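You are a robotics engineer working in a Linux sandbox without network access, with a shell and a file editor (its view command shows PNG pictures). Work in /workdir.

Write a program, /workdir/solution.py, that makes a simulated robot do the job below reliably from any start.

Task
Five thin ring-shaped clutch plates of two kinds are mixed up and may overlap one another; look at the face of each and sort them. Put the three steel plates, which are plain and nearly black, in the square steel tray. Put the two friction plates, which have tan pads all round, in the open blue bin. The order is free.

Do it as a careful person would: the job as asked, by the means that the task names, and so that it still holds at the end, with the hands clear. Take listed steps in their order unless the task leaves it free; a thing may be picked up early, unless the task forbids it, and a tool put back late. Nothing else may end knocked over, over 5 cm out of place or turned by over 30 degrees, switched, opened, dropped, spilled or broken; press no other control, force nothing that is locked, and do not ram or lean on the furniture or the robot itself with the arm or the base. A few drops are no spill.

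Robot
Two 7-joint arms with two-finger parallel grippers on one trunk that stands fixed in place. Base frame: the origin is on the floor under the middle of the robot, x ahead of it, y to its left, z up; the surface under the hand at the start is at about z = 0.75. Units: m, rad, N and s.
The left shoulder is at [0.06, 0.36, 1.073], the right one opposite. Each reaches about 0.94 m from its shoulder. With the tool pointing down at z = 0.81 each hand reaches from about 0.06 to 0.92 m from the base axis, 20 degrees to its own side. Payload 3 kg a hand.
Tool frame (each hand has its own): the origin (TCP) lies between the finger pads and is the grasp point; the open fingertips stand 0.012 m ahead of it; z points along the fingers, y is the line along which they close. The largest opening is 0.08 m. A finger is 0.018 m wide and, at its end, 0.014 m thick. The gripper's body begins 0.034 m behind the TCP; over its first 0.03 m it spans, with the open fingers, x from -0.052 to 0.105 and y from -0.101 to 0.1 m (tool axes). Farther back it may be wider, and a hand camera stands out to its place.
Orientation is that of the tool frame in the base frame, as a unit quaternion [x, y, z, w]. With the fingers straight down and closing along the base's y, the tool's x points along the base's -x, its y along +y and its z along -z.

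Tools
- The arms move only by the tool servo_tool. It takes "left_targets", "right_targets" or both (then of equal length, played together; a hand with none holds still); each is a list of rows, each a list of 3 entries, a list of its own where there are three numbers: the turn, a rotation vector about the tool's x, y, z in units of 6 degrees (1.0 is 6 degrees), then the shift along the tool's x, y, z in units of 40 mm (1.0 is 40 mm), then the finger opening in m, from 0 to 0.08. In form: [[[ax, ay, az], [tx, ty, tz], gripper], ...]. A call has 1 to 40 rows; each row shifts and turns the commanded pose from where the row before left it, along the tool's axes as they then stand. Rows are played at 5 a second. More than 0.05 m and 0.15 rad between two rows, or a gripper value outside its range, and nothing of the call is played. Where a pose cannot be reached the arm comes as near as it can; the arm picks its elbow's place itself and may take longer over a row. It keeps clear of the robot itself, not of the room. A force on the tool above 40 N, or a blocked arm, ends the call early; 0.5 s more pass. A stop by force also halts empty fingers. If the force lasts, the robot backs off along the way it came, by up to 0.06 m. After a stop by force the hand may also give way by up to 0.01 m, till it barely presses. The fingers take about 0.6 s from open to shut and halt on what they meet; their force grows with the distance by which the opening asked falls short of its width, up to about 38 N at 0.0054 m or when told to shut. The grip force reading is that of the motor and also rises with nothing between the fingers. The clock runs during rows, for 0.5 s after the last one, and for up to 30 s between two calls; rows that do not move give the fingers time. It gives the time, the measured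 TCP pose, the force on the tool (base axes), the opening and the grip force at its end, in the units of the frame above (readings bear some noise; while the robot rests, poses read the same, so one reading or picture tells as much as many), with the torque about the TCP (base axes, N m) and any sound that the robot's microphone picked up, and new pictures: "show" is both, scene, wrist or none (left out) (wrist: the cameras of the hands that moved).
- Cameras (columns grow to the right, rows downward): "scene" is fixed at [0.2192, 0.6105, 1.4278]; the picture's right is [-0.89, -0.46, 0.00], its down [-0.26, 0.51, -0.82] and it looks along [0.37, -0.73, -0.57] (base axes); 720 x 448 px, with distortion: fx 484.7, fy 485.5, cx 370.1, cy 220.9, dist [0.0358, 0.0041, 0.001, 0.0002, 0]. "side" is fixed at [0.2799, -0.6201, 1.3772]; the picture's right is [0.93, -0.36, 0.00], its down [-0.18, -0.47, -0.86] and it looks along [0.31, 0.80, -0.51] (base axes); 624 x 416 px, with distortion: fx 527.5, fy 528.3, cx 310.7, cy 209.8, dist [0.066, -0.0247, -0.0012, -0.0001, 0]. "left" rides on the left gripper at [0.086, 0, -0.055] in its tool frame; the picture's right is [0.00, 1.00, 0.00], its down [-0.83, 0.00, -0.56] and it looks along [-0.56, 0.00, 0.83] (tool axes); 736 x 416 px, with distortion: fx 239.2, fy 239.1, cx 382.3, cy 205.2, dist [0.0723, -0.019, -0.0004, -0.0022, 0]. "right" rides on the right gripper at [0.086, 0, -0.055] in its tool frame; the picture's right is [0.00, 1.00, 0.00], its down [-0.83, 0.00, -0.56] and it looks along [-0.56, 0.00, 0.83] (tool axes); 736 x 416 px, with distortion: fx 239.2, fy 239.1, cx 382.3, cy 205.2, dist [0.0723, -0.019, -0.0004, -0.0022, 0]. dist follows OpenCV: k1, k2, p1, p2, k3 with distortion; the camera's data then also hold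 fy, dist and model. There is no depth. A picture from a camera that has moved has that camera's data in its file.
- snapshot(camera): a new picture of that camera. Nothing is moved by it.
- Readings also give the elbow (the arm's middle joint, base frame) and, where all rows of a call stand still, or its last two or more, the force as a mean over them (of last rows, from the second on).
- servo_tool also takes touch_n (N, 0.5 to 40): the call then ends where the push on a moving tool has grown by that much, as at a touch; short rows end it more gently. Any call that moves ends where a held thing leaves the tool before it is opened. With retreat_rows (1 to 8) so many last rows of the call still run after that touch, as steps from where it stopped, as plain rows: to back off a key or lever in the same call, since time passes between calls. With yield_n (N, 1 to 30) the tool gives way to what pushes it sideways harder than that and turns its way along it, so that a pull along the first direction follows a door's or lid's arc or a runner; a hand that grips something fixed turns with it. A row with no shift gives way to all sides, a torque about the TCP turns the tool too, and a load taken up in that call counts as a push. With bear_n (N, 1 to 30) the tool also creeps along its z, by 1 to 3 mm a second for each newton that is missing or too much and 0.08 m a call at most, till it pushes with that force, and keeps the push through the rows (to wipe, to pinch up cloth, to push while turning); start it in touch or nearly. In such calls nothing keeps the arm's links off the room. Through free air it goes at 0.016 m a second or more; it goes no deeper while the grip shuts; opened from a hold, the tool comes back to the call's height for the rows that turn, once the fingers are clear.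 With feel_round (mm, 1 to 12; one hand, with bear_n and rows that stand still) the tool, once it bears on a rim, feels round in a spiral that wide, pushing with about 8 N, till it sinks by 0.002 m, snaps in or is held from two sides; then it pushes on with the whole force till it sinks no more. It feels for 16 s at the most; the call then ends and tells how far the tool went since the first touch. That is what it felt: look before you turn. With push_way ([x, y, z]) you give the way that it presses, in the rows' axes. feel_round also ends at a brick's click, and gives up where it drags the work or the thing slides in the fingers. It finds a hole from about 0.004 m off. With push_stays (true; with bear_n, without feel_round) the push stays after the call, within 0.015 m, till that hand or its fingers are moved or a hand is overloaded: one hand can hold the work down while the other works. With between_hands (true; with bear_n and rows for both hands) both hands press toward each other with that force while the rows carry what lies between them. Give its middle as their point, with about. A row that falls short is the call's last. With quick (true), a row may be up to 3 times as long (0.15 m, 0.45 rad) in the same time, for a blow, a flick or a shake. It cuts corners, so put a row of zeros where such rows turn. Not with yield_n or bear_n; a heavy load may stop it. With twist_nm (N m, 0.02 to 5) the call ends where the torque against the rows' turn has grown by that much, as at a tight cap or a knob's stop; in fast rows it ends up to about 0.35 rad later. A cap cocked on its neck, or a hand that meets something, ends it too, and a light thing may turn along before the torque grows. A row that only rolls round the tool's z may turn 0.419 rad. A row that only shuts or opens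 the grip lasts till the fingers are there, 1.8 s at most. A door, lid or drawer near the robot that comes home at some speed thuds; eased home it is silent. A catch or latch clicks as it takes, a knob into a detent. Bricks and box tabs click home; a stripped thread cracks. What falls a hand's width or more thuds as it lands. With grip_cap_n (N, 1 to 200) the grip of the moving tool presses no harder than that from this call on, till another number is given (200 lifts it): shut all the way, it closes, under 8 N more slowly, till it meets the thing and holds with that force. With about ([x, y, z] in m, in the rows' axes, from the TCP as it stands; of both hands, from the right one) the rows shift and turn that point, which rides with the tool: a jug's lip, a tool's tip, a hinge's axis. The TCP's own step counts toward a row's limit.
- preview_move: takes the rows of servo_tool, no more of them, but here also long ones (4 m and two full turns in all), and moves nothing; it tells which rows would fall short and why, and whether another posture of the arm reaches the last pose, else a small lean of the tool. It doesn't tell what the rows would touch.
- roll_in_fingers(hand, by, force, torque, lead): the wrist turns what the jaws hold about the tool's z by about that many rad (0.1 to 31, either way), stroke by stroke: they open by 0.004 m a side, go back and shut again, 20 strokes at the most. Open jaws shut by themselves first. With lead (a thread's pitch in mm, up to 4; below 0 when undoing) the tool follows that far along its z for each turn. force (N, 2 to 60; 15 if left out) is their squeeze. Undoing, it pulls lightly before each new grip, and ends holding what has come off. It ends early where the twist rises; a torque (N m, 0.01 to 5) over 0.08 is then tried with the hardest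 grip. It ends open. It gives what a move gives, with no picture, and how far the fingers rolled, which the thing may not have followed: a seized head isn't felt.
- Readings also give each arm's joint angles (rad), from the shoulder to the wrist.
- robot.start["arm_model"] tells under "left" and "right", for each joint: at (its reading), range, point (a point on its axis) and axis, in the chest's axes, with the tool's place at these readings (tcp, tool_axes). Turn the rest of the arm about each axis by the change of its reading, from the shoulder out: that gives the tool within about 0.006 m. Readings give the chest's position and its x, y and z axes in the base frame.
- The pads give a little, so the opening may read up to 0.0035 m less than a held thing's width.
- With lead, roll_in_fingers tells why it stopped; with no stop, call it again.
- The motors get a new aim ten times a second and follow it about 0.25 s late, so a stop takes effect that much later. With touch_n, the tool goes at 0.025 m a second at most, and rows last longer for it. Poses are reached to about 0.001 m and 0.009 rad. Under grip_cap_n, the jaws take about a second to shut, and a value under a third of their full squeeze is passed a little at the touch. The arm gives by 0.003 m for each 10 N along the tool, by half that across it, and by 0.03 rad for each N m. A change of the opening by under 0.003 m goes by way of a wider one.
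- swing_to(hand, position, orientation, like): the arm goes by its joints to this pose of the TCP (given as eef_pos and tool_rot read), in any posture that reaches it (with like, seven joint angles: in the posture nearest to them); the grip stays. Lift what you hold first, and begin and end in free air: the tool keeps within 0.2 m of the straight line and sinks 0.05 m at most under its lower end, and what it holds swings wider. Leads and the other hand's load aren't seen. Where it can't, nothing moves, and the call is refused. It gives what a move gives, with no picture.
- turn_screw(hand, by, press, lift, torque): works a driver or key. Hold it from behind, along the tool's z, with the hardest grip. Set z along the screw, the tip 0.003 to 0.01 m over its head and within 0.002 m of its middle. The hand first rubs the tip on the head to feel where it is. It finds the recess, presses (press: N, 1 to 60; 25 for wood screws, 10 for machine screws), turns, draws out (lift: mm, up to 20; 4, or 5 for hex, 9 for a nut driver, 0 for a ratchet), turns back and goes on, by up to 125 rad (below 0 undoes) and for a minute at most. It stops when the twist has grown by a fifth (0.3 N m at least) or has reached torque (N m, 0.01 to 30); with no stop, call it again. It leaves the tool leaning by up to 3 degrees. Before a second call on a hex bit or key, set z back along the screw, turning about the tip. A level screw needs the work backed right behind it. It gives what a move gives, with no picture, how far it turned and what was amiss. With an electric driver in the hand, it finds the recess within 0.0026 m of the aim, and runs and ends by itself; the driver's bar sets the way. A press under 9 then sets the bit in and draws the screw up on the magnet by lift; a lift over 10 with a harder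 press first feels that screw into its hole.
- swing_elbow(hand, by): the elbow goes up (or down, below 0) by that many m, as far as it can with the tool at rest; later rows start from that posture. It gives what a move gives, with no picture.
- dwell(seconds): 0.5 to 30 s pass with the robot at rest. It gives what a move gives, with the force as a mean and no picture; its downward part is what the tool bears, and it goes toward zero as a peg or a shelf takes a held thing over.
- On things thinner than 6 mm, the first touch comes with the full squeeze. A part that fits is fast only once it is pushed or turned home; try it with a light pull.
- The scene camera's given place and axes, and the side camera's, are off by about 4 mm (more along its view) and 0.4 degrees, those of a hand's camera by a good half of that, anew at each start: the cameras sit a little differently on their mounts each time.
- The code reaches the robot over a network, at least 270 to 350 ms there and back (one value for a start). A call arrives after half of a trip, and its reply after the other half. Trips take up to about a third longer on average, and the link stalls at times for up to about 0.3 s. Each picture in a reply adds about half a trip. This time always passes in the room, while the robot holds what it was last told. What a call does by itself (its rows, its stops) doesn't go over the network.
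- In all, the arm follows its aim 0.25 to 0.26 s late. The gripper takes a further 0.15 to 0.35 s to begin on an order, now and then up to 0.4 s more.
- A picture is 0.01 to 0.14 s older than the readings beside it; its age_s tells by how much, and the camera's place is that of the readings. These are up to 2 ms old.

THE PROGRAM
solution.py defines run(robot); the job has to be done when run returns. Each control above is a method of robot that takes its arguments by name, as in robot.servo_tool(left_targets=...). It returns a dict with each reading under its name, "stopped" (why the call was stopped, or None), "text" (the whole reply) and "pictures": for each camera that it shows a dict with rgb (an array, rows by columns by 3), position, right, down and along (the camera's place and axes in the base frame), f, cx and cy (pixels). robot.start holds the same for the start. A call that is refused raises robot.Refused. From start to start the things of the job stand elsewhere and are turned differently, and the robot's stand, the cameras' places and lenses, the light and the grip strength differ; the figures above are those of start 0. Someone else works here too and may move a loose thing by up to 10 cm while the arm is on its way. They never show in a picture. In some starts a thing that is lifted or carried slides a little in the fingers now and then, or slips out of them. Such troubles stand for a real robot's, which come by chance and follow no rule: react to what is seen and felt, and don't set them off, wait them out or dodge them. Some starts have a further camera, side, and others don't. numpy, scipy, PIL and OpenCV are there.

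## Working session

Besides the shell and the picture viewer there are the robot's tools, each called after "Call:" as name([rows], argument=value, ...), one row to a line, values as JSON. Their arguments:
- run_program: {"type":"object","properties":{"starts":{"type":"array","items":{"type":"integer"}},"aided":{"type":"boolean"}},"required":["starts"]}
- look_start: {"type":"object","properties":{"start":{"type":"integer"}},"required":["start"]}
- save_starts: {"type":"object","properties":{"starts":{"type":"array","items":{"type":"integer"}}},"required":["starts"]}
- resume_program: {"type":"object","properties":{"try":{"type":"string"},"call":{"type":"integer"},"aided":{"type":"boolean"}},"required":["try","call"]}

Start 0 reads:
clock: 0.0
left_eef_pos: [0.6058, 0.3024, 1.1393]
left_tool_rot: [0.0, 1.0, 0.0, 0.0]
left_contact_force: [0.1, -1.4, 0.4]
left_wrist_torque: [0.02, 0.0, 0.01]
left_grip_width: 0.08
left_finger_force: 0.1
left_joint angles: [0.024, -0.038, 0.08, 1.936, 0.003, 1.243, 0.103]
left_elbow: [0.13, 0.3495, 1.3906]
right_eef_pos: [0.6258, -0.2523, 1.1347]
right_tool_rot: [0.0, 1.0, 0.0, 0.0]
right_contact_force: [0.3, 0.4, -0.4]
right_wrist_torque: [0.01, -0.01, -0.03]
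right_grip_width: 0.0799
right_finger_force: 0.0
right_joint angles: [0.098, 0.049, 0.093, 1.843, -0.005, 1.25, 0.192]
right_elbow: [0.1569, -0.3449, 1.3837]
chest position: [-0.0, -0.0001, 1.0729]
chest axes: [[1.0, -0.0002, 0.0], [0.0002, 1.0, 0.0], [0.0, 0.0, 1.0]]
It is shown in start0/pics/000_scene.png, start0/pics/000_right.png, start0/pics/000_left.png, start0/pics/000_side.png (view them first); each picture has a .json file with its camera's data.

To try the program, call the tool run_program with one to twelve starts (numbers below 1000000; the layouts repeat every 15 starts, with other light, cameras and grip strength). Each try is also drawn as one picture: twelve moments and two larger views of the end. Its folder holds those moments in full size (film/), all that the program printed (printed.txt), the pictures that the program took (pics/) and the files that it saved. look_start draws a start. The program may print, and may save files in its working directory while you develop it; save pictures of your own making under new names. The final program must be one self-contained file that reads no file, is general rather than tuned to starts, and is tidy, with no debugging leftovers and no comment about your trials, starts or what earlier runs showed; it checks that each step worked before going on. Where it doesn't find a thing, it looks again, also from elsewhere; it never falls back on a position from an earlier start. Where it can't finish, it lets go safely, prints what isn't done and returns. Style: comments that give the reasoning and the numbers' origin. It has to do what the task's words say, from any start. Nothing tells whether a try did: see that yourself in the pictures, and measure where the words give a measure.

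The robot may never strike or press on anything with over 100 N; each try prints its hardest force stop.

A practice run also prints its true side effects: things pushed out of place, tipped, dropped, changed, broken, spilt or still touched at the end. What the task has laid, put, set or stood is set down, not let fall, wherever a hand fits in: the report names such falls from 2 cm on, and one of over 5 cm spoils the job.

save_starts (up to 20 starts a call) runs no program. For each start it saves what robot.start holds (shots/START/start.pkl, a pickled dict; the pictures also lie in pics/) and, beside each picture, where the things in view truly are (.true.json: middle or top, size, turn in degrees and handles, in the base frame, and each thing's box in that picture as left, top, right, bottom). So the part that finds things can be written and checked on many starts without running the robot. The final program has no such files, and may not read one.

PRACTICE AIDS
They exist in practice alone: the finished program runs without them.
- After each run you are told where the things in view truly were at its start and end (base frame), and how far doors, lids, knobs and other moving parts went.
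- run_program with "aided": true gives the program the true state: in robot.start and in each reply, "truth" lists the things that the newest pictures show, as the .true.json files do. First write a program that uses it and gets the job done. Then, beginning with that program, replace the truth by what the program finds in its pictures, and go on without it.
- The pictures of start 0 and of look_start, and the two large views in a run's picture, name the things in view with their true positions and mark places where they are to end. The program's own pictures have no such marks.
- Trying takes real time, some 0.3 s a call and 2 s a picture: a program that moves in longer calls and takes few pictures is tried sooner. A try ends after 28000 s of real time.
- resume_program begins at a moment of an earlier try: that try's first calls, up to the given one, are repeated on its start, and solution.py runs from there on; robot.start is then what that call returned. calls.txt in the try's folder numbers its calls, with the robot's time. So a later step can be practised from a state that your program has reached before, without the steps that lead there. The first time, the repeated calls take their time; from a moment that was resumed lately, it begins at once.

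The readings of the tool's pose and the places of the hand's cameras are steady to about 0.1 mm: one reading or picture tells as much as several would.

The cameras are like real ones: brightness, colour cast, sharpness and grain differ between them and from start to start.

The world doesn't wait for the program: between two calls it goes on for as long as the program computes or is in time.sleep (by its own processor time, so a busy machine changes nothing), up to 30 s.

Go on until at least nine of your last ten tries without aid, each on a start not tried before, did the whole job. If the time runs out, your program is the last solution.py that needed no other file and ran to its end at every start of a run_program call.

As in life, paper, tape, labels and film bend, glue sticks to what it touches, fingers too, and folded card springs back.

```bash
cd /workdir; ls -laR . | head -50; cat start0/pics/*.json; nproc; python3 -c "import cv2, scipy, numpy; print(cv2.__version__, scipy.__version__, numpy.__version__)"
```

```text
.:
total 16
drwxr-xr-x  4 agent agent 4096 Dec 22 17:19 .
drwxr-xr-x 22 root  root  4096 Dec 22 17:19 ..
drwxr-xr-x  2 agent agent 4096 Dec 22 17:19 pics
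drwxr-xr-x  3 agent agent 4096 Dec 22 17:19 start0

./pics:
total 8
drwxr-xr-x 2 agent agent 4096 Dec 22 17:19 .
drwxr-xr-x 4 agent agent 4096 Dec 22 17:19 ..

./start0:
total 12
drwxr-xr-x 3 agent agent 4096 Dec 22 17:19 .
drwxr-xr-x 4 agent agent 4096 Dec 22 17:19 ..
drwxr-xr-x 2 agent agent 4096 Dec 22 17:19 pics

./start0/pics:
total 1764
drwxr-xr-x 2 agent agent   4096 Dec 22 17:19 .
drwxr-xr-x 3 agent agent   4096 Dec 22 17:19 ..
-rw-r--r-- 1 agent agent    271 Jan  1  1970 000_left.json
-rw-r--r-- 1 agent agent 446710 Jan  1  1970 000_left.png
-rw-r--r-- 1 agent agent    272 Jan  1  1970 000_right.json
-rw-r--r-- 1 agent agent 470506 Jan  1  1970 000_right.png
-rw-r--r-- 1 agent agent    275 Jan  1  1970 000_scene.json
-rw-r--r-- 1 agent agent 489696 Jan  1  1970 000_scene.png
-rw-r--r-- 1 agent agent    277 Jan  1  1970 000_side.json
-rw-r--r-- 1 agent agent 365543 Jan  1  1970 000_side.png
{"position": [0.52, 0.3031, 1.1943], "right": [0.0001, 1.0, -0.0005], "down": [0.8272, 0.0002, 0.562], "along": [0.562, -0.0004, -0.8272], "f": 239.2, "cx": 382.3, "cy": 205.2, "fy": 239.1, "dist": [0.0723, -0.019, -0.0004, -0.0022, 0], "model": "radial", "age_s": 0.025}{"position": [0.5406, -0.252, 1.1892], "right": [0.0, 1.0, -0.0007], "down": [0.8269, 0.0004, 0.5624], "along": [0.5624, -0.0006, -0.8269], "f": 239.2, "cx": 382.3, "cy": 205.2, "fy": 239.1, "dist": [0.0723, -0.019, -0.0004, -0.0022, 0], "model": "radial", "age_s": 0.036}{"position": [0.2192, 0.6105, 1.4278], "right": [-0.8901, -0.4559, 0.0], "down": [-0.2618, 0.5111, -0.8187], "along": [0.3732, -0.7287, -0.5742], "f": 484.7, "cx": 370.1, "cy": 220.9, "fy": 485.5, "dist": [0.0358, 0.0041, 0.001, 0.0002, 0], "model": "radial", "age_s": 0.087}{"position": [0.2799, -0.6201, 1.3772], "right": [0.9333, -0.359, 0.0],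 "down": [-0.1822, -0.4738, -0.8616], "along": [0.3093, 0.8042, -0.5076], "f": 527.5, "cx": 310.7, "cy": 209.8, "fy": 528.3, "dist": [0.066, -0.0247, -0.0012, -0.0001, 0], "model": "radial", "age_s": 0.068}2
4.12.0 1.16.1 2.3.5
```

View /workdir/start0/pics/000_scene.png

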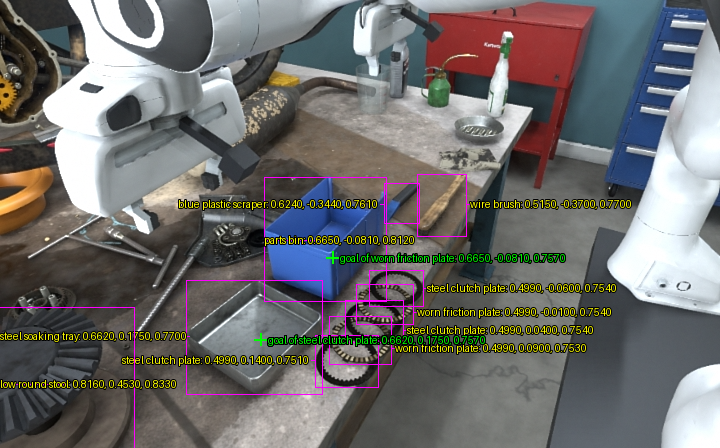

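View /workdir/start0/pics/000_right.png

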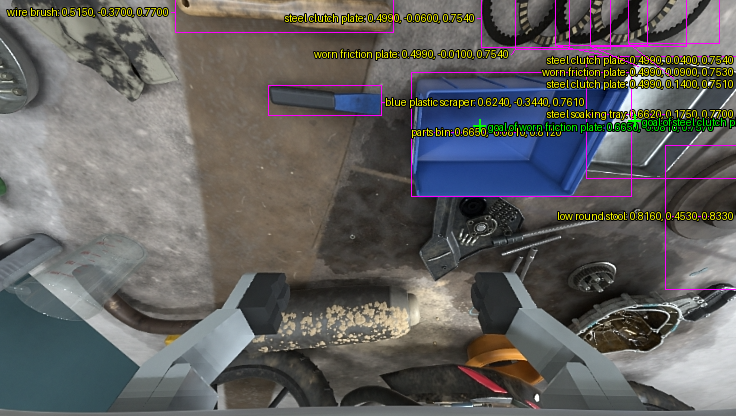

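View /workdir/start0/pics/000_left.png

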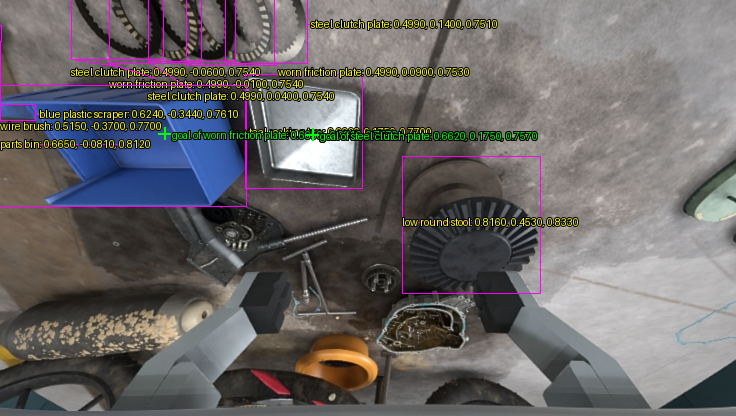

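View /workdir/start0/pics/000_side.png

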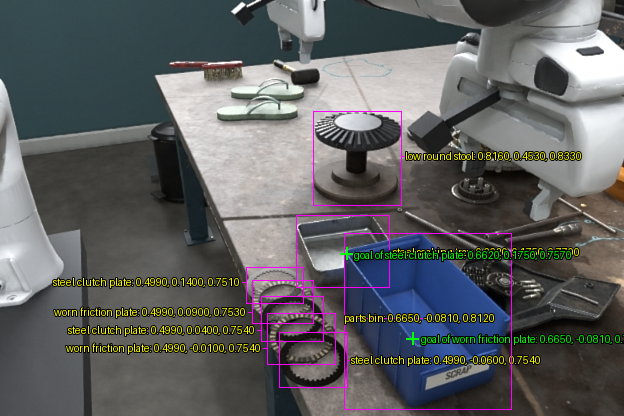

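Call:
save_starts(starts=[0,1,2,3,4,5,6,7,8,9,10,11,12,13,14])

```text
shots/0: start.pkl, pics/000_scene.true.json, pics/000_right.true.json, pics/000_left.true.json, pics/000_side.true.json
shots/1: start.pkl, pics/000_scene.true.json, pics/000_right.true.json, pics/000_left.true.json, pics/000_side.true.json
shots/2: start.pkl, pics/000_scene.true.json, pics/000_right.true.json, pics/000_left.true.json, pics/000_side.true.json
shots/3: start.pkl, pics/000_scene.true.json, pics/000_right.true.json, pics/000_left.true.json, pics/000_side.true.json
shots/4: start.pkl, pics/000_scene.true.json, pics/000_right.true.json, pics/000_left.true.json, pics/000_side.true.json
shots/5: start.pkl, pics/000_scene.true.json, pics/000_right.true.json, pics/000_left.true.json, pics/000_side.true.json
shots/6: start.pkl, pics/000_scene.true.json, pics/000_right.true.json, pics/000_left.true.json, pics/000_side.true.json
shots/7: start.pkl, pics/000_scene.true.json, pics/000_right.true.json, pics/000_left.true.json, pics/000_side.true.json
shots/8: start.pkl, pics/000_scene.true.json, pics/000_right.true.json, pics/000_left.true.json, pics/000_side.true.json
shots/9: start.pkl, pics/000_scene.true.json, pics/000_right.true.json, pics/000_left.true.json, pics/000_side.true.json
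shots/10: start.pkl, pics/000_scene.true.json, pics/000_right.true.json, pics/000_left.true.json, pics/000_side.true.json
shots/11: start.pkl, pics/000_scene.true.json, pics/000_right.true.json, pics/000_left.true.json, pics/000_side.true.json
shots/12: start.pkl, pics/000_scene.true.json, pics/000_right.true.json, pics/000_left.true.json, pics/000_side.true.json
shots/13: start.pkl, pics/000_scene.true.json, pics/000_right.true.json, pics/000_left.true.json, pics/000_side.true.json
shots/14: start.pkl, pics/000_scene.true.json, pics/000_right.true.json, pics/000_left.true.json, pics/000_side.true.json
```

```bash
cd /workdir; ls -R shots/0 shots/1; cat shots/0/pics/000_scene.true.json; python3 -c "
import pickle
s=pickle.load(open('shots/0/start.pkl','rb'))
for k,v in s.items():
    if k=='pictures':
        for c,p in v.items(): print(c,{a:(b if a!='rgb' else b.shape) for a,b in p.items()})
    else: print(k,repr(v))
"
```

```text
shots/0:
pics
start.pkl

shots/0/pics:
000_left.json
000_left.png
000_left.true.json
000_right.json
000_right.png
000_right.true.json
000_scene.json
000_scene.png
000_scene.true.json
000_side.json
000_side.png
000_side.true.json

shots/1:
pics
start.pkl

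shots/1/pics:
000_left.json
000_left.png
000_left.true.json
000_right.json
000_right.png
000_right.true.json
000_scene.json
000_scene.png
000_scene.true.json
000_side.json
000_side.png
000_side.true.json
{"time_s": 0.0, "things": [{"name": "steel clutch plate", "centre": [0.499, -0.06, 0.754], "size": [0.107, 0.107, 0.002], "yaw": -90.0, "tilt": 3, "foot_top_z": [0.75, 0.758], "box": [369, 270, 423, 306]}, {"name": "steel soaking tray", "centre": [0.662, 0.175, 0.77], "size": [0.17, 0.17, 0.04], "yaw": -7.0, "tilt": 0, "foot_top_z": [0.75, 0.79], "box": [186, 280, 322, 394]}, {"name": "worn friction plate", "centre": [0.499, -0.01, 0.754], "size": [0.109, 0.109, 0.003], "yaw": -90.0, "tilt": 3, "foot_top_z": [0.75, 0.758], "box": [356, 284, 413, 324]}, {"name": "parts bin", "centre": [0.665, -0.081, 0.812], "size": [0.15, 0.235, 0.125], "yaw": 0.0, "tilt": 0, "foot_top_z": [0.75, 0.875], "handles": [[0.665, -0.196, 0.815]], "box": [264, 177, 386, 301]}, {"name": "steel clutch plate", "centre": [0.499, 0.04, 0.754], "size": [0.107, 0.107, 0.002], "yaw": -90.0, "tilt": 3, "foot_top_z": [0.75, 0.757], "box": [345, 300, 403, 342]}, {"name": "worn friction plate", "centre": [0.499, 0.09, 0.753], "size": [0.109, 0.109, 0.003], "yaw": -90.0, "tilt": 2, "foot_top_z": [0.75, 0.756], "box": [329, 316, 391, 364]}, {"name": "steel clutch plate", "centre": [0.499, 0.14, 0.751], "size": [0.107, 0.107, 0.002], "yaw": -90.0, "tilt": 0, "foot_top_z": [0.75, 0.752], "box": [315, 335, 378, 387]}, {"name": "wire brush", "centre": [0.515, -0.37, 0.77], "size": [0.266, 0.03, 0.04], "yaw": 88.0, "tilt": 0, "foot_top_z": [0.75, 0.79], "handles": [[0.512, -0.446, 0.783]], "box": [417, 174, 466, 236]}, {"name": "blue plastic scraper", "centre": [0.624, -0.344, 0.761], "size": [0.178, 0.032, 0.022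], "yaw": 85.0, "tilt": 0, "foot_top_z": [0.75, 0.772], "box": [384, 183, 419, 223]}, {"name": "low round stool", "centre": [0.816, 0.453, 0.833], "size": [0.214, 0.214, 0.167], "yaw": -90.0, "tilt": 0, "foot_top_z": [0.75, 0.917], "box": [-5, 307, 134, 456]}]}stopped None
text 'clock: 0.0\nleft_eef_pos: [0.6058, 0.3024, 1.1393]\nleft_tool_rot: [0.0, 1.0, 0.0, 0.0]\nleft_contact_force: [0.1, -1.4, 0.4]\nleft_wrist_torque: [0.02, 0.0, 0.01]\nleft_grip_width: 0.08\nleft_finger_force: 0.1\nleft_joint angles: [0.024, -0.038, 0.08, 1.936, 0.003, 1.243, 0.103]\nleft_elbow: [0.13, 0.3495, 1.3906]\nright_eef_pos: [0.6258, -0.2523, 1.1347]\nright_tool_rot: [0.0, 1.0, 0.0, 0.0]\nright_contact_force: [0.3, 0.4, -0.4]\nright_wrist_torque: [0.01, -0.01, -0.03]\nright_grip_width: 0.0799\nright_finger_force: 0.0\nright_joint angles: [0.098, 0.049, 0.093, 1.843, -0.005, 1.25, 0.192]\nright_elbow: [0.1569, -0.3449, 1.3837]\nchest position: [-0.0, -0.0001, 1.0729]\nchest axes: [[1.0, -0.0002, 0.0], [0.0002, 1.0, 0.0], [0.0, 0.0, 1.0]]'
clock 0.0
left_eef_pos [0.6058, 0.3024, 1.1393]
left_tool_rot [0.0, 1.0, 0.0, 0.0]
left_contact_force [0.1, -1.4, 0.4]
left_wrist_torque [0.02, 0.0, 0.01]
left_grip_width 0.08
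left_finger_force 0.1
left_joint angles [0.024, -0.038, 0.08, 1.936, 0.003, 1.243, 0.103]
left_elbow [0.13, 0.3495, 1.3906]
right_eef_pos [0.6258, -0.2523, 1.1347]
right_tool_rot [0.0, 1.0, 0.0, 0.0]
right_contact_force [0.3, 0.4, -0.4]
right_wrist_torque [0.01, -0.01, -0.03]
right_grip_width 0.0799
right_finger_force 0.0
right_joint angles [0.098, 0.049, 0.093, 1.843, -0.005, 1.25, 0.192]
right_elbow [0.1569, -0.3449, 1.3837]
chest position [-0.0, -0.0001, 1.0729]
chest axes [[1.0, -0.0002, 0.0], [0.0002, 1.0, 0.0], [0.0, 0.0, 1.0]]
scene {'position': array([0.2192, 0.6105, 1.4278]), 'right': array([-0.8901, -0.4559,  0.    ]), 'down': array([-0.2618,  0.5111, -0.8187]), 'along': array([ 0.3732, -0.7287, -0.5742]), 'f': 484.7, 'cx': 370.1, 'cy': 220.9, 'fy': 485.5, 'dist': array([0.0358, 0.0041, 0.001 , 0.0002, 0.    ]), 'model': 'radial', 'age_s': 0.087, 'rgb': (448, 720, 3)}
right {'position': array([ 0.5406, -0.252 ,  1.1892]), 'right': array([ 0.e+00,  1.e+00, -7.e-04]), 'down': array([8.269e-01, 4.000e-04, 5.624e-01]), 'along': array([ 5.624e-01, -6.000e-04, -8.269e-01]), 'f': 239.2, 'cx': 382.3, 'cy': 205.2, 'fy': 239.1, 'dist': array([ 0.0723, -0.019 , -0.0004, -0.0022,  0.    ]), 'model': 'radial', 'age_s': 0.036, 'rgb': (416, 736, 3)}
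left {'position': array([0.52  , 0.3031, 1.1943]), 'right': array([ 1.e-04,  1.e+00, -5.e-04]), 'down': array([8.272e-01, 2.000e-04, 5.620e-01]), 'along': array([ 5.620e-01, -4.000e-04, -8.272e-01]), 'f': 239.2, 'cx': 382.3, 'cy': 205.2, 'fy': 239.1, 'dist': array([ 0.0723, -0.019 , -0.0004, -0.0022,  0.    ]), 'model': 'radial', 'age_s': 0.025, 'rgb': (416, 736, 3)}
side {'position': array([ 0.2799, -0.6201,  1.3772]), 'right': array([ 0.9333, -0.359 ,  0.    ]), 'down': array([-0.1822, -0.4738, -0.8616]), 'along': array([ 0.3093,  0.8042, -0.5076]), 'f': 527.5, 'cx': 310.7, 'cy': 209.8, 'fy': 528.3, 'dist': array([ 0.066 , -0.0247, -0.0012, -0.0001,  0.    ]), 'model': 'radial', 'age_s': 0.068, 'rgb': (416, 624, 3)}
arm_model {'left': {'at': [0.02391, -0.0377, 0.07959, 1.93609, 0.00314, 1.24302, 0.10228], 'range': [[-2.86234, 2.86234], [-1.72788, 1.72788], [-2.86234, 2.86234], [0.10472, 3.03687], [-2.86234, 2.86234], [-0.57596, 3.12414], [-3.64774, 2.07694]], 'point': [[0.06, 0.36, 0.0], [0.06, 0.36, 0.0], [0.0481, 0.3603, 0.3158], [0.1301, 0.3518, 0.3189], [0.5181, 0.3116, 0.2733], [0.5181, 0.3116, 0.2733], [0.6057, 0.3026, 0.1663]], 'axis': [[0.0, 0.0, -1.0], [0.0238, 0.9997, 0.0], [0.0377, -0.0009, -0.9993], [0.1032, 0.9947, 0.003], [-0.9418, 0.0968, 0.322], [0.1022, 0.9948, 0.0], [0.0001, 0.0, 1.0]], 'slides': [False, False, False, False, False, False, False], 'tcp': [0.6057, 0.3026, 0.0663], 'tool_axes': [[-1.0, 0.0001, 0.0001], [0.0001, 1.0, 0.0], [-0.0001, 0.0, -1.0]]}, 'right': {'at': [0.09791, 0.04869, 0.0925, 1.84342, -0.00471, 1.24966, 0.19199], 'range': [[-2.86234, 2.86234], [-1.72788, 1.72788], [-2.86234, 2.86234], [0.10472, 3.03687], [-2.86234, 2.86234], [-0.57596, 3.12414], [-3.64774, 2.07694]], 'point': [[0.06, -0.36, 0.0], [0.06, -0.36, 0.0], [0.0753,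 -0.3585, 0.3156], [0.1562, -0.3429, 0.3116], [0.5396, -0.2689, 0.2687], [0.5396, -0.2689, 0.2687], [0.626, -0.2521, 0.1617]], 'axis': [[0.0, 0.0, 1.0], [-0.0977, 0.9952, 0.0], [0.0484, 0.0048, 0.9988], [-0.1891, 0.982, 0.0045], [0.9315, 0.1808, -0.3156], [-0.1906, 0.9817, 0.0], [0.0001, 0.0, -1.0]], 'slides': [False, False, False, False, False, False, False], 'tcp': [0.626, -0.2521, 0.0617], 'tool_axes': [[-1.0, 0.0002, -0.0001], [0.0002, 1.0, 0.0], [0.0001, 0.0, -1.0]]}}
```

```bash
cd /workdir; cat > lst.py <<'E'
import json,glob,pickle,sys
for s in map(int,sys.argv[1:]):
    st=pickle.load(open(f'shots/{s}/start.pkl','rb'))
    print('==',s,list(st['pictures']),st['left_eef_pos'],st['right_eef_pos'],st['chest position'], 'scene',st['pictures']['scene']['position'],st['pictures']['left']['f'],st['pictures']['left']['rgb'].shape)
    seen={}
    for f in glob.glob(f'shots/{s}/pics/*.true.json'):
        for t in json.load(open(f))['things']:
            seen[(t['name'],tuple(t['centre']))]=t
    for k in sorted(seen,key=lambda k:('plate' not in k[0],k[1][1])):
        t=seen[k];print('  ',t['name'],t['centre'],t['size'],t['yaw'],t['tilt'],t['foot_top_z'])
E
python3 lst.py 0 1 2 3 4 5 6 7 8 9 10 11 12 13 14
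```

```text
== 0 ['scene', 'right', 'left', 'side'] [0.6058, 0.3024, 1.1393] [0.6258, -0.2523, 1.1347] [-0.0, -0.0001, 1.0729] scene [0.2192 0.6105 1.4278] 239.2 (416, 736, 3)
   steel clutch plate [0.499, -0.06, 0.754] [0.107, 0.107, 0.002] -90.0 3 [0.75, 0.758]
   worn friction plate [0.499, -0.01, 0.754] [0.109, 0.109, 0.003] -90.0 3 [0.75, 0.758]
   steel clutch plate [0.499, 0.04, 0.754] [0.107, 0.107, 0.002] -90.0 3 [0.75, 0.757]
   worn friction plate [0.499, 0.09, 0.753] [0.109, 0.109, 0.003] -90.0 2 [0.75, 0.756]
   steel clutch plate [0.499, 0.14, 0.751] [0.107, 0.107, 0.002] -90.0 0 [0.75, 0.752]
   wire brush [0.515, -0.37, 0.77] [0.266, 0.03, 0.04] 88.0 0 [0.75, 0.79]
   blue plastic scraper [0.624, -0.344, 0.761] [0.178, 0.032, 0.022] 85.0 0 [0.75, 0.772]
   parts bin [0.665, -0.081, 0.812] [0.15, 0.235, 0.125] 0.0 0 [0.75, 0.875]
   steel soaking tray [0.662, 0.175, 0.77] [0.17, 0.17, 0.04] -7.0 0 [0.75, 0.79]
   low round stool [0.816, 0.453, 0.833] [0.214, 0.214, 0.167] -90.0 0 [0.75, 0.917]
== 1 ['scene', 'right', 'left', 'side'] [0.5117, 0.1611, 1.1465] [0.6032, -0.3331, 1.1832] [-0.0, 0.0001, 1.073] scene [ 0.1873 -0.691   1.3539] 239.2 (416, 736, 3)
   steel clutch plate [0.499, -0.16, 0.754] [0.107, 0.107, 0.002] -90.0 3 [0.75, 0.758]
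   worn friction plate [0.499, -0.11, 0.754] [0.109, 0.109, 0.003] -90.0 3 [0.75, 0.758]
   steel clutch plate [0.499, -0.06, 0.754] [0.107, 0.107, 0.002] -90.0 3 [0.75, 0.757]
   worn friction plate [0.499, -0.01, 0.753] [0.109, 0.109, 0.003] -90.0 2 [0.75, 0.756]
   steel clutch plate [0.499, 0.04, 0.751] [0.107, 0.107, 0.002] -90.0 0 [0.75, 0.752]
   wire brush [0.515, -0.47, 0.77] [0.266, 0.03, 0.04] 88.0 0 [0.75, 0.79]
   blue plastic scraper [0.624, -0.444, 0.761] [0.178, 0.032, 0.022] 85.0 0 [0.75, 0.772]
   parts bin [0.665, -0.181, 0.812] [0.15, 0.235, 0.125] 0.0 0 [0.75, 0.875]
   steel soaking tray [0.687, 0.078, 0.77] [0.17, 0.17, 0.04] -180.0 0 [0.75, 0.79]
== 2 ['scene', 'right', 'left', 'side'] [0.5015, 0.2125, 1.1425] [0.5243, -0.2782, 1.128] [-0.0, -0.0002, 1.0729] scene [0.1411 0.5293 1.42  ] 239.2 (416, 736, 3)
   steel clutch plate [0.499, -0.11, 0.754] [0.107, 0.107, 0.002] -90.0 3 [0.75, 0.758]
   worn friction plate [0.499, -0.06, 0.754] [0.109, 0.109, 0.003] -90.0 3 [0.75, 0.758]
   steel clutch plate [0.499, -0.01, 0.754] [0.107, 0.107, 0.002] -90.0 3 [0.75, 0.757]
   worn friction plate [0.499, 0.04, 0.753] [0.109, 0.109, 0.003] -90.0 2 [0.75, 0.756]
   steel clutch plate [0.499, 0.09, 0.751] [0.107, 0.107, 0.002] -90.0 0 [0.75, 0.752]
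   wire brush [0.515, -0.42, 0.77] [0.266, 0.03, 0.04] 88.0 0 [0.75, 0.79]
   blue plastic scraper [0.624, -0.394, 0.761] [0.178, 0.032, 0.022] 85.0 0 [0.75, 0.772]
   parts bin [0.665, -0.131, 0.812] [0.15, 0.235, 0.125] 0.0 0 [0.75, 0.875]
   steel soaking tray [0.72, 0.167, 0.77] [0.17, 0.17, 0.04] -97.0 0 [0.75, 0.79]
== 3 ['scene', 'right', 'left', 'side'] [0.463, 0.2573, 1.1557] [0.4928, -0.1522, 1.1403] [0.0002, -0.0, 1.0731] scene [ 0.293  -0.5732  1.428 ] 239.2 (416, 736, 3)
   steel clutch plate [0.549, -0.06, 0.754] [0.107, 0.107, 0.002] -90.0 3 [0.75, 0.758]
   worn friction plate [0.549, -0.01, 0.754] [0.109, 0.109, 0.003] -90.0 3 [0.75, 0.758]
   steel clutch plate [0.549, 0.04, 0.754] [0.107, 0.107, 0.002] -90.0 3 [0.75, 0.757]
   worn friction plate [0.549, 0.09, 0.753] [0.109, 0.109, 0.003] -90.0 2 [0.75, 0.756]
   steel clutch plate [0.549, 0.14, 0.751] [0.107, 0.107, 0.002] -90.0 0 [0.75, 0.752]
   wire brush [0.565, -0.37, 0.77] [0.266, 0.03, 0.04] 88.0 0 [0.75, 0.79]
   parts bin [0.715, -0.081, 0.812] [0.15, 0.235, 0.125] 0.0 0 [0.75, 0.875]
   steel soaking tray [0.618, 0.316, 0.77] [0.17, 0.17, 0.04] 140.0 0 [0.75, 0.79]
== 4 ['scene', 'right', 'left', 'side'] [0.5191, 0.2844, 1.1888] [0.5467, -0.2228, 1.1651] [0.0001, 0.0001, 1.073] scene [ 0.482 -0.658  1.353] 239.2 (416, 736, 3)
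   steel clutch plate [0.499, -0.06, 0.754] [0.107, 0.107, 0.002] -90.0 3 [0.75, 0.758]
   worn friction plate [0.499, -0.01, 0.754] [0.109, 0.109, 0.003] -90.0 3 [0.75, 0.758]
   steel clutch plate [0.499, 0.04, 0.754] [0.107, 0.107, 0.002] -90.0 3 [0.75, 0.757]
   worn friction plate [0.499, 0.09, 0.753] [0.109, 0.109, 0.003] -90.0 2 [0.75, 0.756]
   steel clutch plate [0.499, 0.14, 0.751] [0.107, 0.107, 0.002] -90.0 0 [0.75, 0.752]
   wire brush [0.515, -0.37, 0.77] [0.266, 0.03, 0.04] 88.0 0 [0.75, 0.79]
   blue plastic scraper [0.624, -0.344, 0.761] [0.178, 0.032, 0.022] 85.0 0 [0.75, 0.772]
   parts bin [0.665, -0.081, 0.812] [0.15, 0.235, 0.125] 0.0 0 [0.75, 0.875]
   steel soaking tray [0.716, 0.198, 0.77] [0.17, 0.17, 0.04] 19.0 0 [0.75, 0.79]
== 5 ['scene', 'right', 'left', 'side'] [0.53, 0.2936, 1.184] [0.6184, -0.1553, 1.1727] [-0.0001, 0.0001, 1.0728] scene [0.957  0.5855 1.5039] 239.2 (416, 736, 3)
   steel clutch plate [0.499, -0.06, 0.754] [0.107, 0.107, 0.002] -90.0 3 [0.75, 0.758]
   worn friction plate [0.499, -0.01, 0.754] [0.109, 0.109, 0.003] -90.0 3 [0.75, 0.758]
   steel clutch plate [0.499, 0.04, 0.754] [0.107, 0.107, 0.002] -90.0 3 [0.75, 0.757]
   worn friction plate [0.499, 0.09, 0.753] [0.109, 0.109, 0.003] -90.0 2 [0.75, 0.756]
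   steel clutch plate [0.499, 0.14, 0.751] [0.107, 0.107, 0.002] -90.0 0 [0.75, 0.752]
   parts bin [0.665, -0.081, 0.812] [0.15, 0.235, 0.125] 0.0 0 [0.75, 0.875]
   steel soaking tray [0.574, 0.3, 0.77] [0.17, 0.17, 0.04] 14.0 0 [0.75, 0.79]
== 6 ['scene', 'right', 'left', 'side'] [0.5116, 0.2119, 1.1911] [0.5527, -0.1842, 1.1392] [-0.0, 0.0, 1.073] scene [0.8    0.5496 1.597 ] 239.2 (416, 736, 3)
   steel clutch plate [0.599, -0.06, 0.754] [0.107, 0.107, 0.002] -90.0 3 [0.75, 0.758]
   worn friction plate [0.599, -0.01, 0.754] [0.109, 0.109, 0.003] -90.0 3 [0.75, 0.758]
   steel clutch plate [0.599, 0.04, 0.754] [0.107, 0.107, 0.002] -90.0 3 [0.75, 0.757]
   worn friction plate [0.599, 0.09, 0.753] [0.109, 0.109, 0.003] -90.0 2 [0.75, 0.756]
   steel clutch plate [0.599, 0.14, 0.751] [0.107, 0.107, 0.002] -90.0 0 [0.75, 0.752]
   wire brush [0.615, -0.37, 0.77] [0.266, 0.03, 0.04] 88.0 0 [0.75, 0.79]
   parts bin [0.765, -0.081, 0.812] [0.15, 0.235, 0.125] 0.0 0 [0.75, 0.875]
   steel soaking tray [0.761, 0.223, 0.77] [0.17, 0.17, 0.04] 96.0 0 [0.75, 0.79]
== 7 ['scene', 'right', 'left', 'side'] [0.6562, 0.1539, 1.1767] [0.6228, -0.3011, 1.175] [0.0001, 0.0, 1.0731] scene [ 1.1046 -0.1807  1.5633] 239.2 (416, 736, 3)
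   steel clutch plate [0.549, -0.16, 0.754] [0.107, 0.107, 0.002] -90.0 3 [0.75, 0.758]
   worn friction plate [0.549, -0.11, 0.754] [0.109, 0.109, 0.003] -90.0 3 [0.75, 0.758]
   steel clutch plate [0.549, -0.06, 0.754] [0.107, 0.107, 0.002] -90.0 3 [0.75, 0.757]
   worn friction plate [0.549, -0.01, 0.753] [0.109, 0.109, 0.003] -90.0 2 [0.75, 0.756]
   steel clutch plate [0.549, 0.04, 0.751] [0.107, 0.107, 0.002] -90.0 0 [0.75, 0.752]
   wire brush [0.565, -0.47, 0.77] [0.266, 0.03, 0.04] 88.0 0 [0.75, 0.79]
   blue plastic scraper [0.674, -0.444, 0.761] [0.178, 0.032, 0.022] 85.0 0 [0.75, 0.772]
   parts bin [0.715, -0.181, 0.812] [0.15, 0.235, 0.125] 0.0 0 [0.75, 0.875]
   steel soaking tray [0.768, 0.093, 0.77] [0.17, 0.17, 0.04] -102.0 0 [0.75, 0.79]
== 8 ['scene', 'right', 'left', 'side'] [0.5568, 0.3826, 1.1672] [0.5813, -0.1466, 1.1772] [0.0001, 0.0, 1.0729] scene [1.0916 0.5731 1.4164] 239.2 (416, 736, 3)
   steel clutch plate [0.499, -0.06, 0.754] [0.107, 0.107, 0.002] -90.0 3 [0.75, 0.758]
   worn friction plate [0.499, -0.01, 0.754] [0.109, 0.109, 0.003] -90.0 3 [0.75, 0.758]
   steel clutch plate [0.499, 0.04, 0.754] [0.107, 0.107, 0.002] -90.0 3 [0.75, 0.757]
   worn friction plate [0.499, 0.09, 0.753] [0.109, 0.109, 0.003] -90.0 2 [0.75, 0.756]
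   steel clutch plate [0.499, 0.14, 0.751] [0.107, 0.107, 0.002] -90.0 0 [0.75, 0.752]
   parts bin [0.665, -0.081, 0.812] [0.15, 0.235, 0.125] 0.0 0 [0.75, 0.875]
   steel soaking tray [0.554, 0.335, 0.77] [0.17, 0.17, 0.04] 69.0 0 [0.75, 0.79]
   low round stool [0.816, 0.453, 0.833] [0.214, 0.214, 0.167] -90.0 0 [0.75, 0.917]
== 9 ['scene', 'right', 'left', 'side'] [0.5597, 0.1787, 1.1699] [0.6195, -0.2782, 1.139] [-0.0001, 0.0002, 1.0732] scene [0.9374 0.3488 1.5576] 239.2 (416, 736, 3)
   steel clutch plate [0.499, -0.11, 0.754] [0.107, 0.107, 0.002] -90.0 3 [0.75, 0.758]
   worn friction plate [0.499, -0.06, 0.754] [0.109, 0.109, 0.003] -90.0 3 [0.75, 0.758]
   steel clutch plate [0.499, -0.01, 0.754] [0.107, 0.107, 0.002] -90.0 3 [0.75, 0.757]
   worn friction plate [0.499, 0.04, 0.753] [0.109, 0.109, 0.003] -90.0 2 [0.75, 0.756]
   steel clutch plate [0.499, 0.09, 0.751] [0.107, 0.107, 0.002] -90.0 0 [0.75, 0.752]
   wire brush [0.515, -0.42, 0.77] [0.266, 0.03, 0.04] 88.0 0 [0.75, 0.79]
   blue plastic scraper [0.624, -0.394, 0.761] [0.178, 0.032, 0.022] 85.0 0 [0.75, 0.772]
   parts bin [0.665, -0.131, 0.812] [0.15, 0.235, 0.125] 0.0 0 [0.75, 0.875]
   steel soaking tray [0.693, 0.181, 0.77] [0.17, 0.17, 0.04] 96.0 0 [0.75, 0.79]
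== 10 ['scene', 'right', 'left', 'side'] [0.4773, 0.1916, 1.1672] [0.4834, -0.2458, 1.093] [0.0001, 0.0003, 1.0731] scene [0.6693 0.7802 1.3949] 239.2 (416, 736, 3)
   steel clutch plate [0.549, -0.16, 0.754] [0.107, 0.107, 0.002] -90.0 3 [0.75, 0.758]
   worn friction plate [0.549, -0.11, 0.754] [0.109, 0.109, 0.003] -90.0 3 [0.75, 0.758]
   steel clutch plate [0.549, -0.06, 0.754] [0.107, 0.107, 0.002] -90.0 3 [0.75, 0.757]
   worn friction plate [0.549, -0.01, 0.753] [0.109, 0.109, 0.003] -90.0 2 [0.75, 0.756]
   steel clutch plate [0.549, 0.04, 0.751] [0.107, 0.107, 0.002] -90.0 0 [0.75, 0.752]
   wire brush [0.565, -0.47, 0.77] [0.266, 0.03, 0.04] 88.0 0 [0.75, 0.79]
   blue plastic scraper [0.674, -0.444, 0.761] [0.178, 0.032, 0.022] 85.0 0 [0.75, 0.772]
   parts bin [0.715, -0.181, 0.812] [0.15, 0.235, 0.125] 0.0 0 [0.75, 0.875]
   steel soaking tray [0.622, 0.233, 0.77] [0.17, 0.17, 0.04] 42.0 0 [0.75, 0.79]
== 11 ['scene', 'right', 'left', 'side'] [0.6516, 0.1724, 1.1382] [0.4805, -0.2072, 1.1198] [0.0002, 0.0001, 1.0731] scene [ 0.384  -0.6722  1.4445] 239.2 (416, 736, 3)
   steel clutch plate [0.499, -0.16, 0.754] [0.107, 0.107, 0.002] -90.0 3 [0.75, 0.758]
   worn friction plate [0.499, -0.11, 0.754] [0.109, 0.109, 0.003] -90.0 3 [0.75, 0.758]
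   steel clutch plate [0.499, -0.06, 0.754] [0.107, 0.107, 0.002] -90.0 3 [0.75, 0.757]
   worn friction plate [0.499, -0.01, 0.753] [0.109, 0.109, 0.003] -90.0 2 [0.75, 0.756]
   steel clutch plate [0.499, 0.04, 0.751] [0.107, 0.107, 0.002] -90.0 0 [0.75, 0.752]
   wire brush [0.515, -0.47, 0.77] [0.266, 0.03, 0.04] 88.0 0 [0.75, 0.79]
   parts bin [0.665, -0.181, 0.812] [0.15, 0.235, 0.125] 0.0 0 [0.75, 0.875]
   steel soaking tray [0.715, 0.1, 0.77] [0.17, 0.17, 0.04] -169.0 0 [0.75, 0.79]
   small nut [0.854, 0.193, 0.752] [0.012, 0.01, 0.005] -80.0 0 [0.75, 0.755]
   low round stool [0.816, 0.353, 0.833] [0.214, 0.214, 0.167] -90.0 0 [0.75, 0.917]
== 12 ['scene', 'right', 'left', 'side'] [0.6325, 0.288, 1.1358] [0.4807, -0.2009, 1.1676] [-0.0001, -0.0002, 1.073] scene [ 0.6539 -0.961   1.6067] 239.2 (416, 736, 3)
   steel clutch plate [0.549, -0.11, 0.754] [0.107, 0.107, 0.002] -90.0 3 [0.75, 0.758]
   worn friction plate [0.549, -0.06, 0.754] [0.109, 0.109, 0.003] -90.0 3 [0.75, 0.758]
   steel clutch plate [0.549, -0.01, 0.754] [0.107, 0.107, 0.002] -90.0 3 [0.75, 0.757]
   worn friction plate [0.549, 0.04, 0.753] [0.109, 0.109, 0.003] -90.0 2 [0.75, 0.756]
   steel clutch plate [0.549, 0.09, 0.751] [0.107, 0.107, 0.002] -90.0 0 [0.75, 0.752]
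   wire brush [0.565, -0.42, 0.77] [0.266, 0.03, 0.04] 88.0 0 [0.75, 0.79]
   parts bin [0.715, -0.131, 0.812] [0.15, 0.235, 0.125] 0.0 0 [0.75, 0.875]
   steel soaking tray [0.723, 0.154, 0.77] [0.17, 0.17, 0.04] 174.0 0 [0.75, 0.79]
   low round stool [0.866, 0.403, 0.833] [0.214, 0.214, 0.167] -90.0 0 [0.75, 0.917]
== 13 ['scene', 'right', 'left', 'side'] [0.6179, 0.263, 1.1943] [0.5706, -0.2338, 1.1049] [0.0001, -0.0001, 1.073] scene [0.2401 0.5156 1.5213] 239.2 (416, 736, 3)
   steel clutch plate [0.549, -0.11, 0.754] [0.107, 0.107, 0.002] -90.0 3 [0.75, 0.758]
   worn friction plate [0.549, -0.06, 0.754] [0.109, 0.109, 0.003] -90.0 3 [0.75, 0.758]
   steel clutch plate [0.549, -0.01, 0.754] [0.107, 0.107, 0.002] -90.0 3 [0.75, 0.757]
   worn friction plate [0.549, 0.04, 0.753] [0.109, 0.109, 0.003] -90.0 2 [0.75, 0.756]
   steel clutch plate [0.549, 0.09, 0.751] [0.107, 0.107, 0.002] -90.0 0 [0.75, 0.752]
   wire brush [0.565, -0.42, 0.77] [0.266, 0.03, 0.04] 88.0 0 [0.75, 0.79]
   blue plastic scraper [0.674, -0.394, 0.761] [0.178, 0.032, 0.022] 85.0 0 [0.75, 0.772]
   parts bin [0.715, -0.131, 0.812] [0.15, 0.235, 0.125] 0.0 0 [0.75, 0.875]
   steel soaking tray [0.744, 0.183, 0.77] [0.17, 0.17, 0.04] -168.0 0 [0.75, 0.79]
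== 14 ['scene', 'right', 'left', 'side'] [0.618, 0.278, 1.1678] [0.6086, -0.2539, 1.1195] [-0.0001, 0.0001, 1.0732] scene [0.9029 0.41   1.6214] 239.2 (416, 736, 3)
   steel clutch plate [0.599, -0.06, 0.754] [0.107, 0.107, 0.002] -90.0 3 [0.75, 0.758]
   worn friction plate [0.599, -0.01, 0.754] [0.109, 0.109, 0.003] -90.0 3 [0.75, 0.758]
   steel clutch plate [0.599, 0.04, 0.754] [0.107, 0.107, 0.002] -90.0 3 [0.75, 0.757]
   worn friction plate [0.599, 0.09, 0.753] [0.109, 0.109, 0.003] -90.0 2 [0.75, 0.756]
   steel clutch plate [0.599, 0.14, 0.751] [0.107, 0.107, 0.002] -90.0 0 [0.75, 0.752]
   wire brush [0.615, -0.37, 0.77] [0.266, 0.03, 0.04] 88.0 0 [0.75, 0.79]
   blue plastic scraper [0.724, -0.344, 0.761] [0.178, 0.032, 0.022] 85.0 0 [0.75, 0.772]
   parts bin [0.765, -0.081, 0.812] [0.15, 0.235, 0.125] 0.0 0 [0.75, 0.875]
   steel soaking tray [0.763, 0.241, 0.77] [0.17, 0.17, 0.04] 0.0 0 [0.75, 0.79]
```

```bash
cd /workdir; python3 -c "
import pickle,cv2,numpy as np
for name,rng in (('a',range(0,6)),('b',range(6,12)),('c',range(12,15))):
  ims=[]
  for s in rng:
    st=pickle.load(open(f'shots/{s}/start.pkl','rb'))
    im=cv2.resize(st['pictures']['scene']['rgb'][:,:,::-1],(720,448))
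    cv2.putText(im,str(s),(10,30),0,1,(0,255,255),2)
    ims.append(im)
  while len(ims)%2: ims.append(ims[0]*0)
  cv2.imwrite(f'm_{name}.png',np.vstack([np.hstack(ims[i:i+2]) for i in range(0,len(ims),2)]))
"
```

```text
(no output)
```

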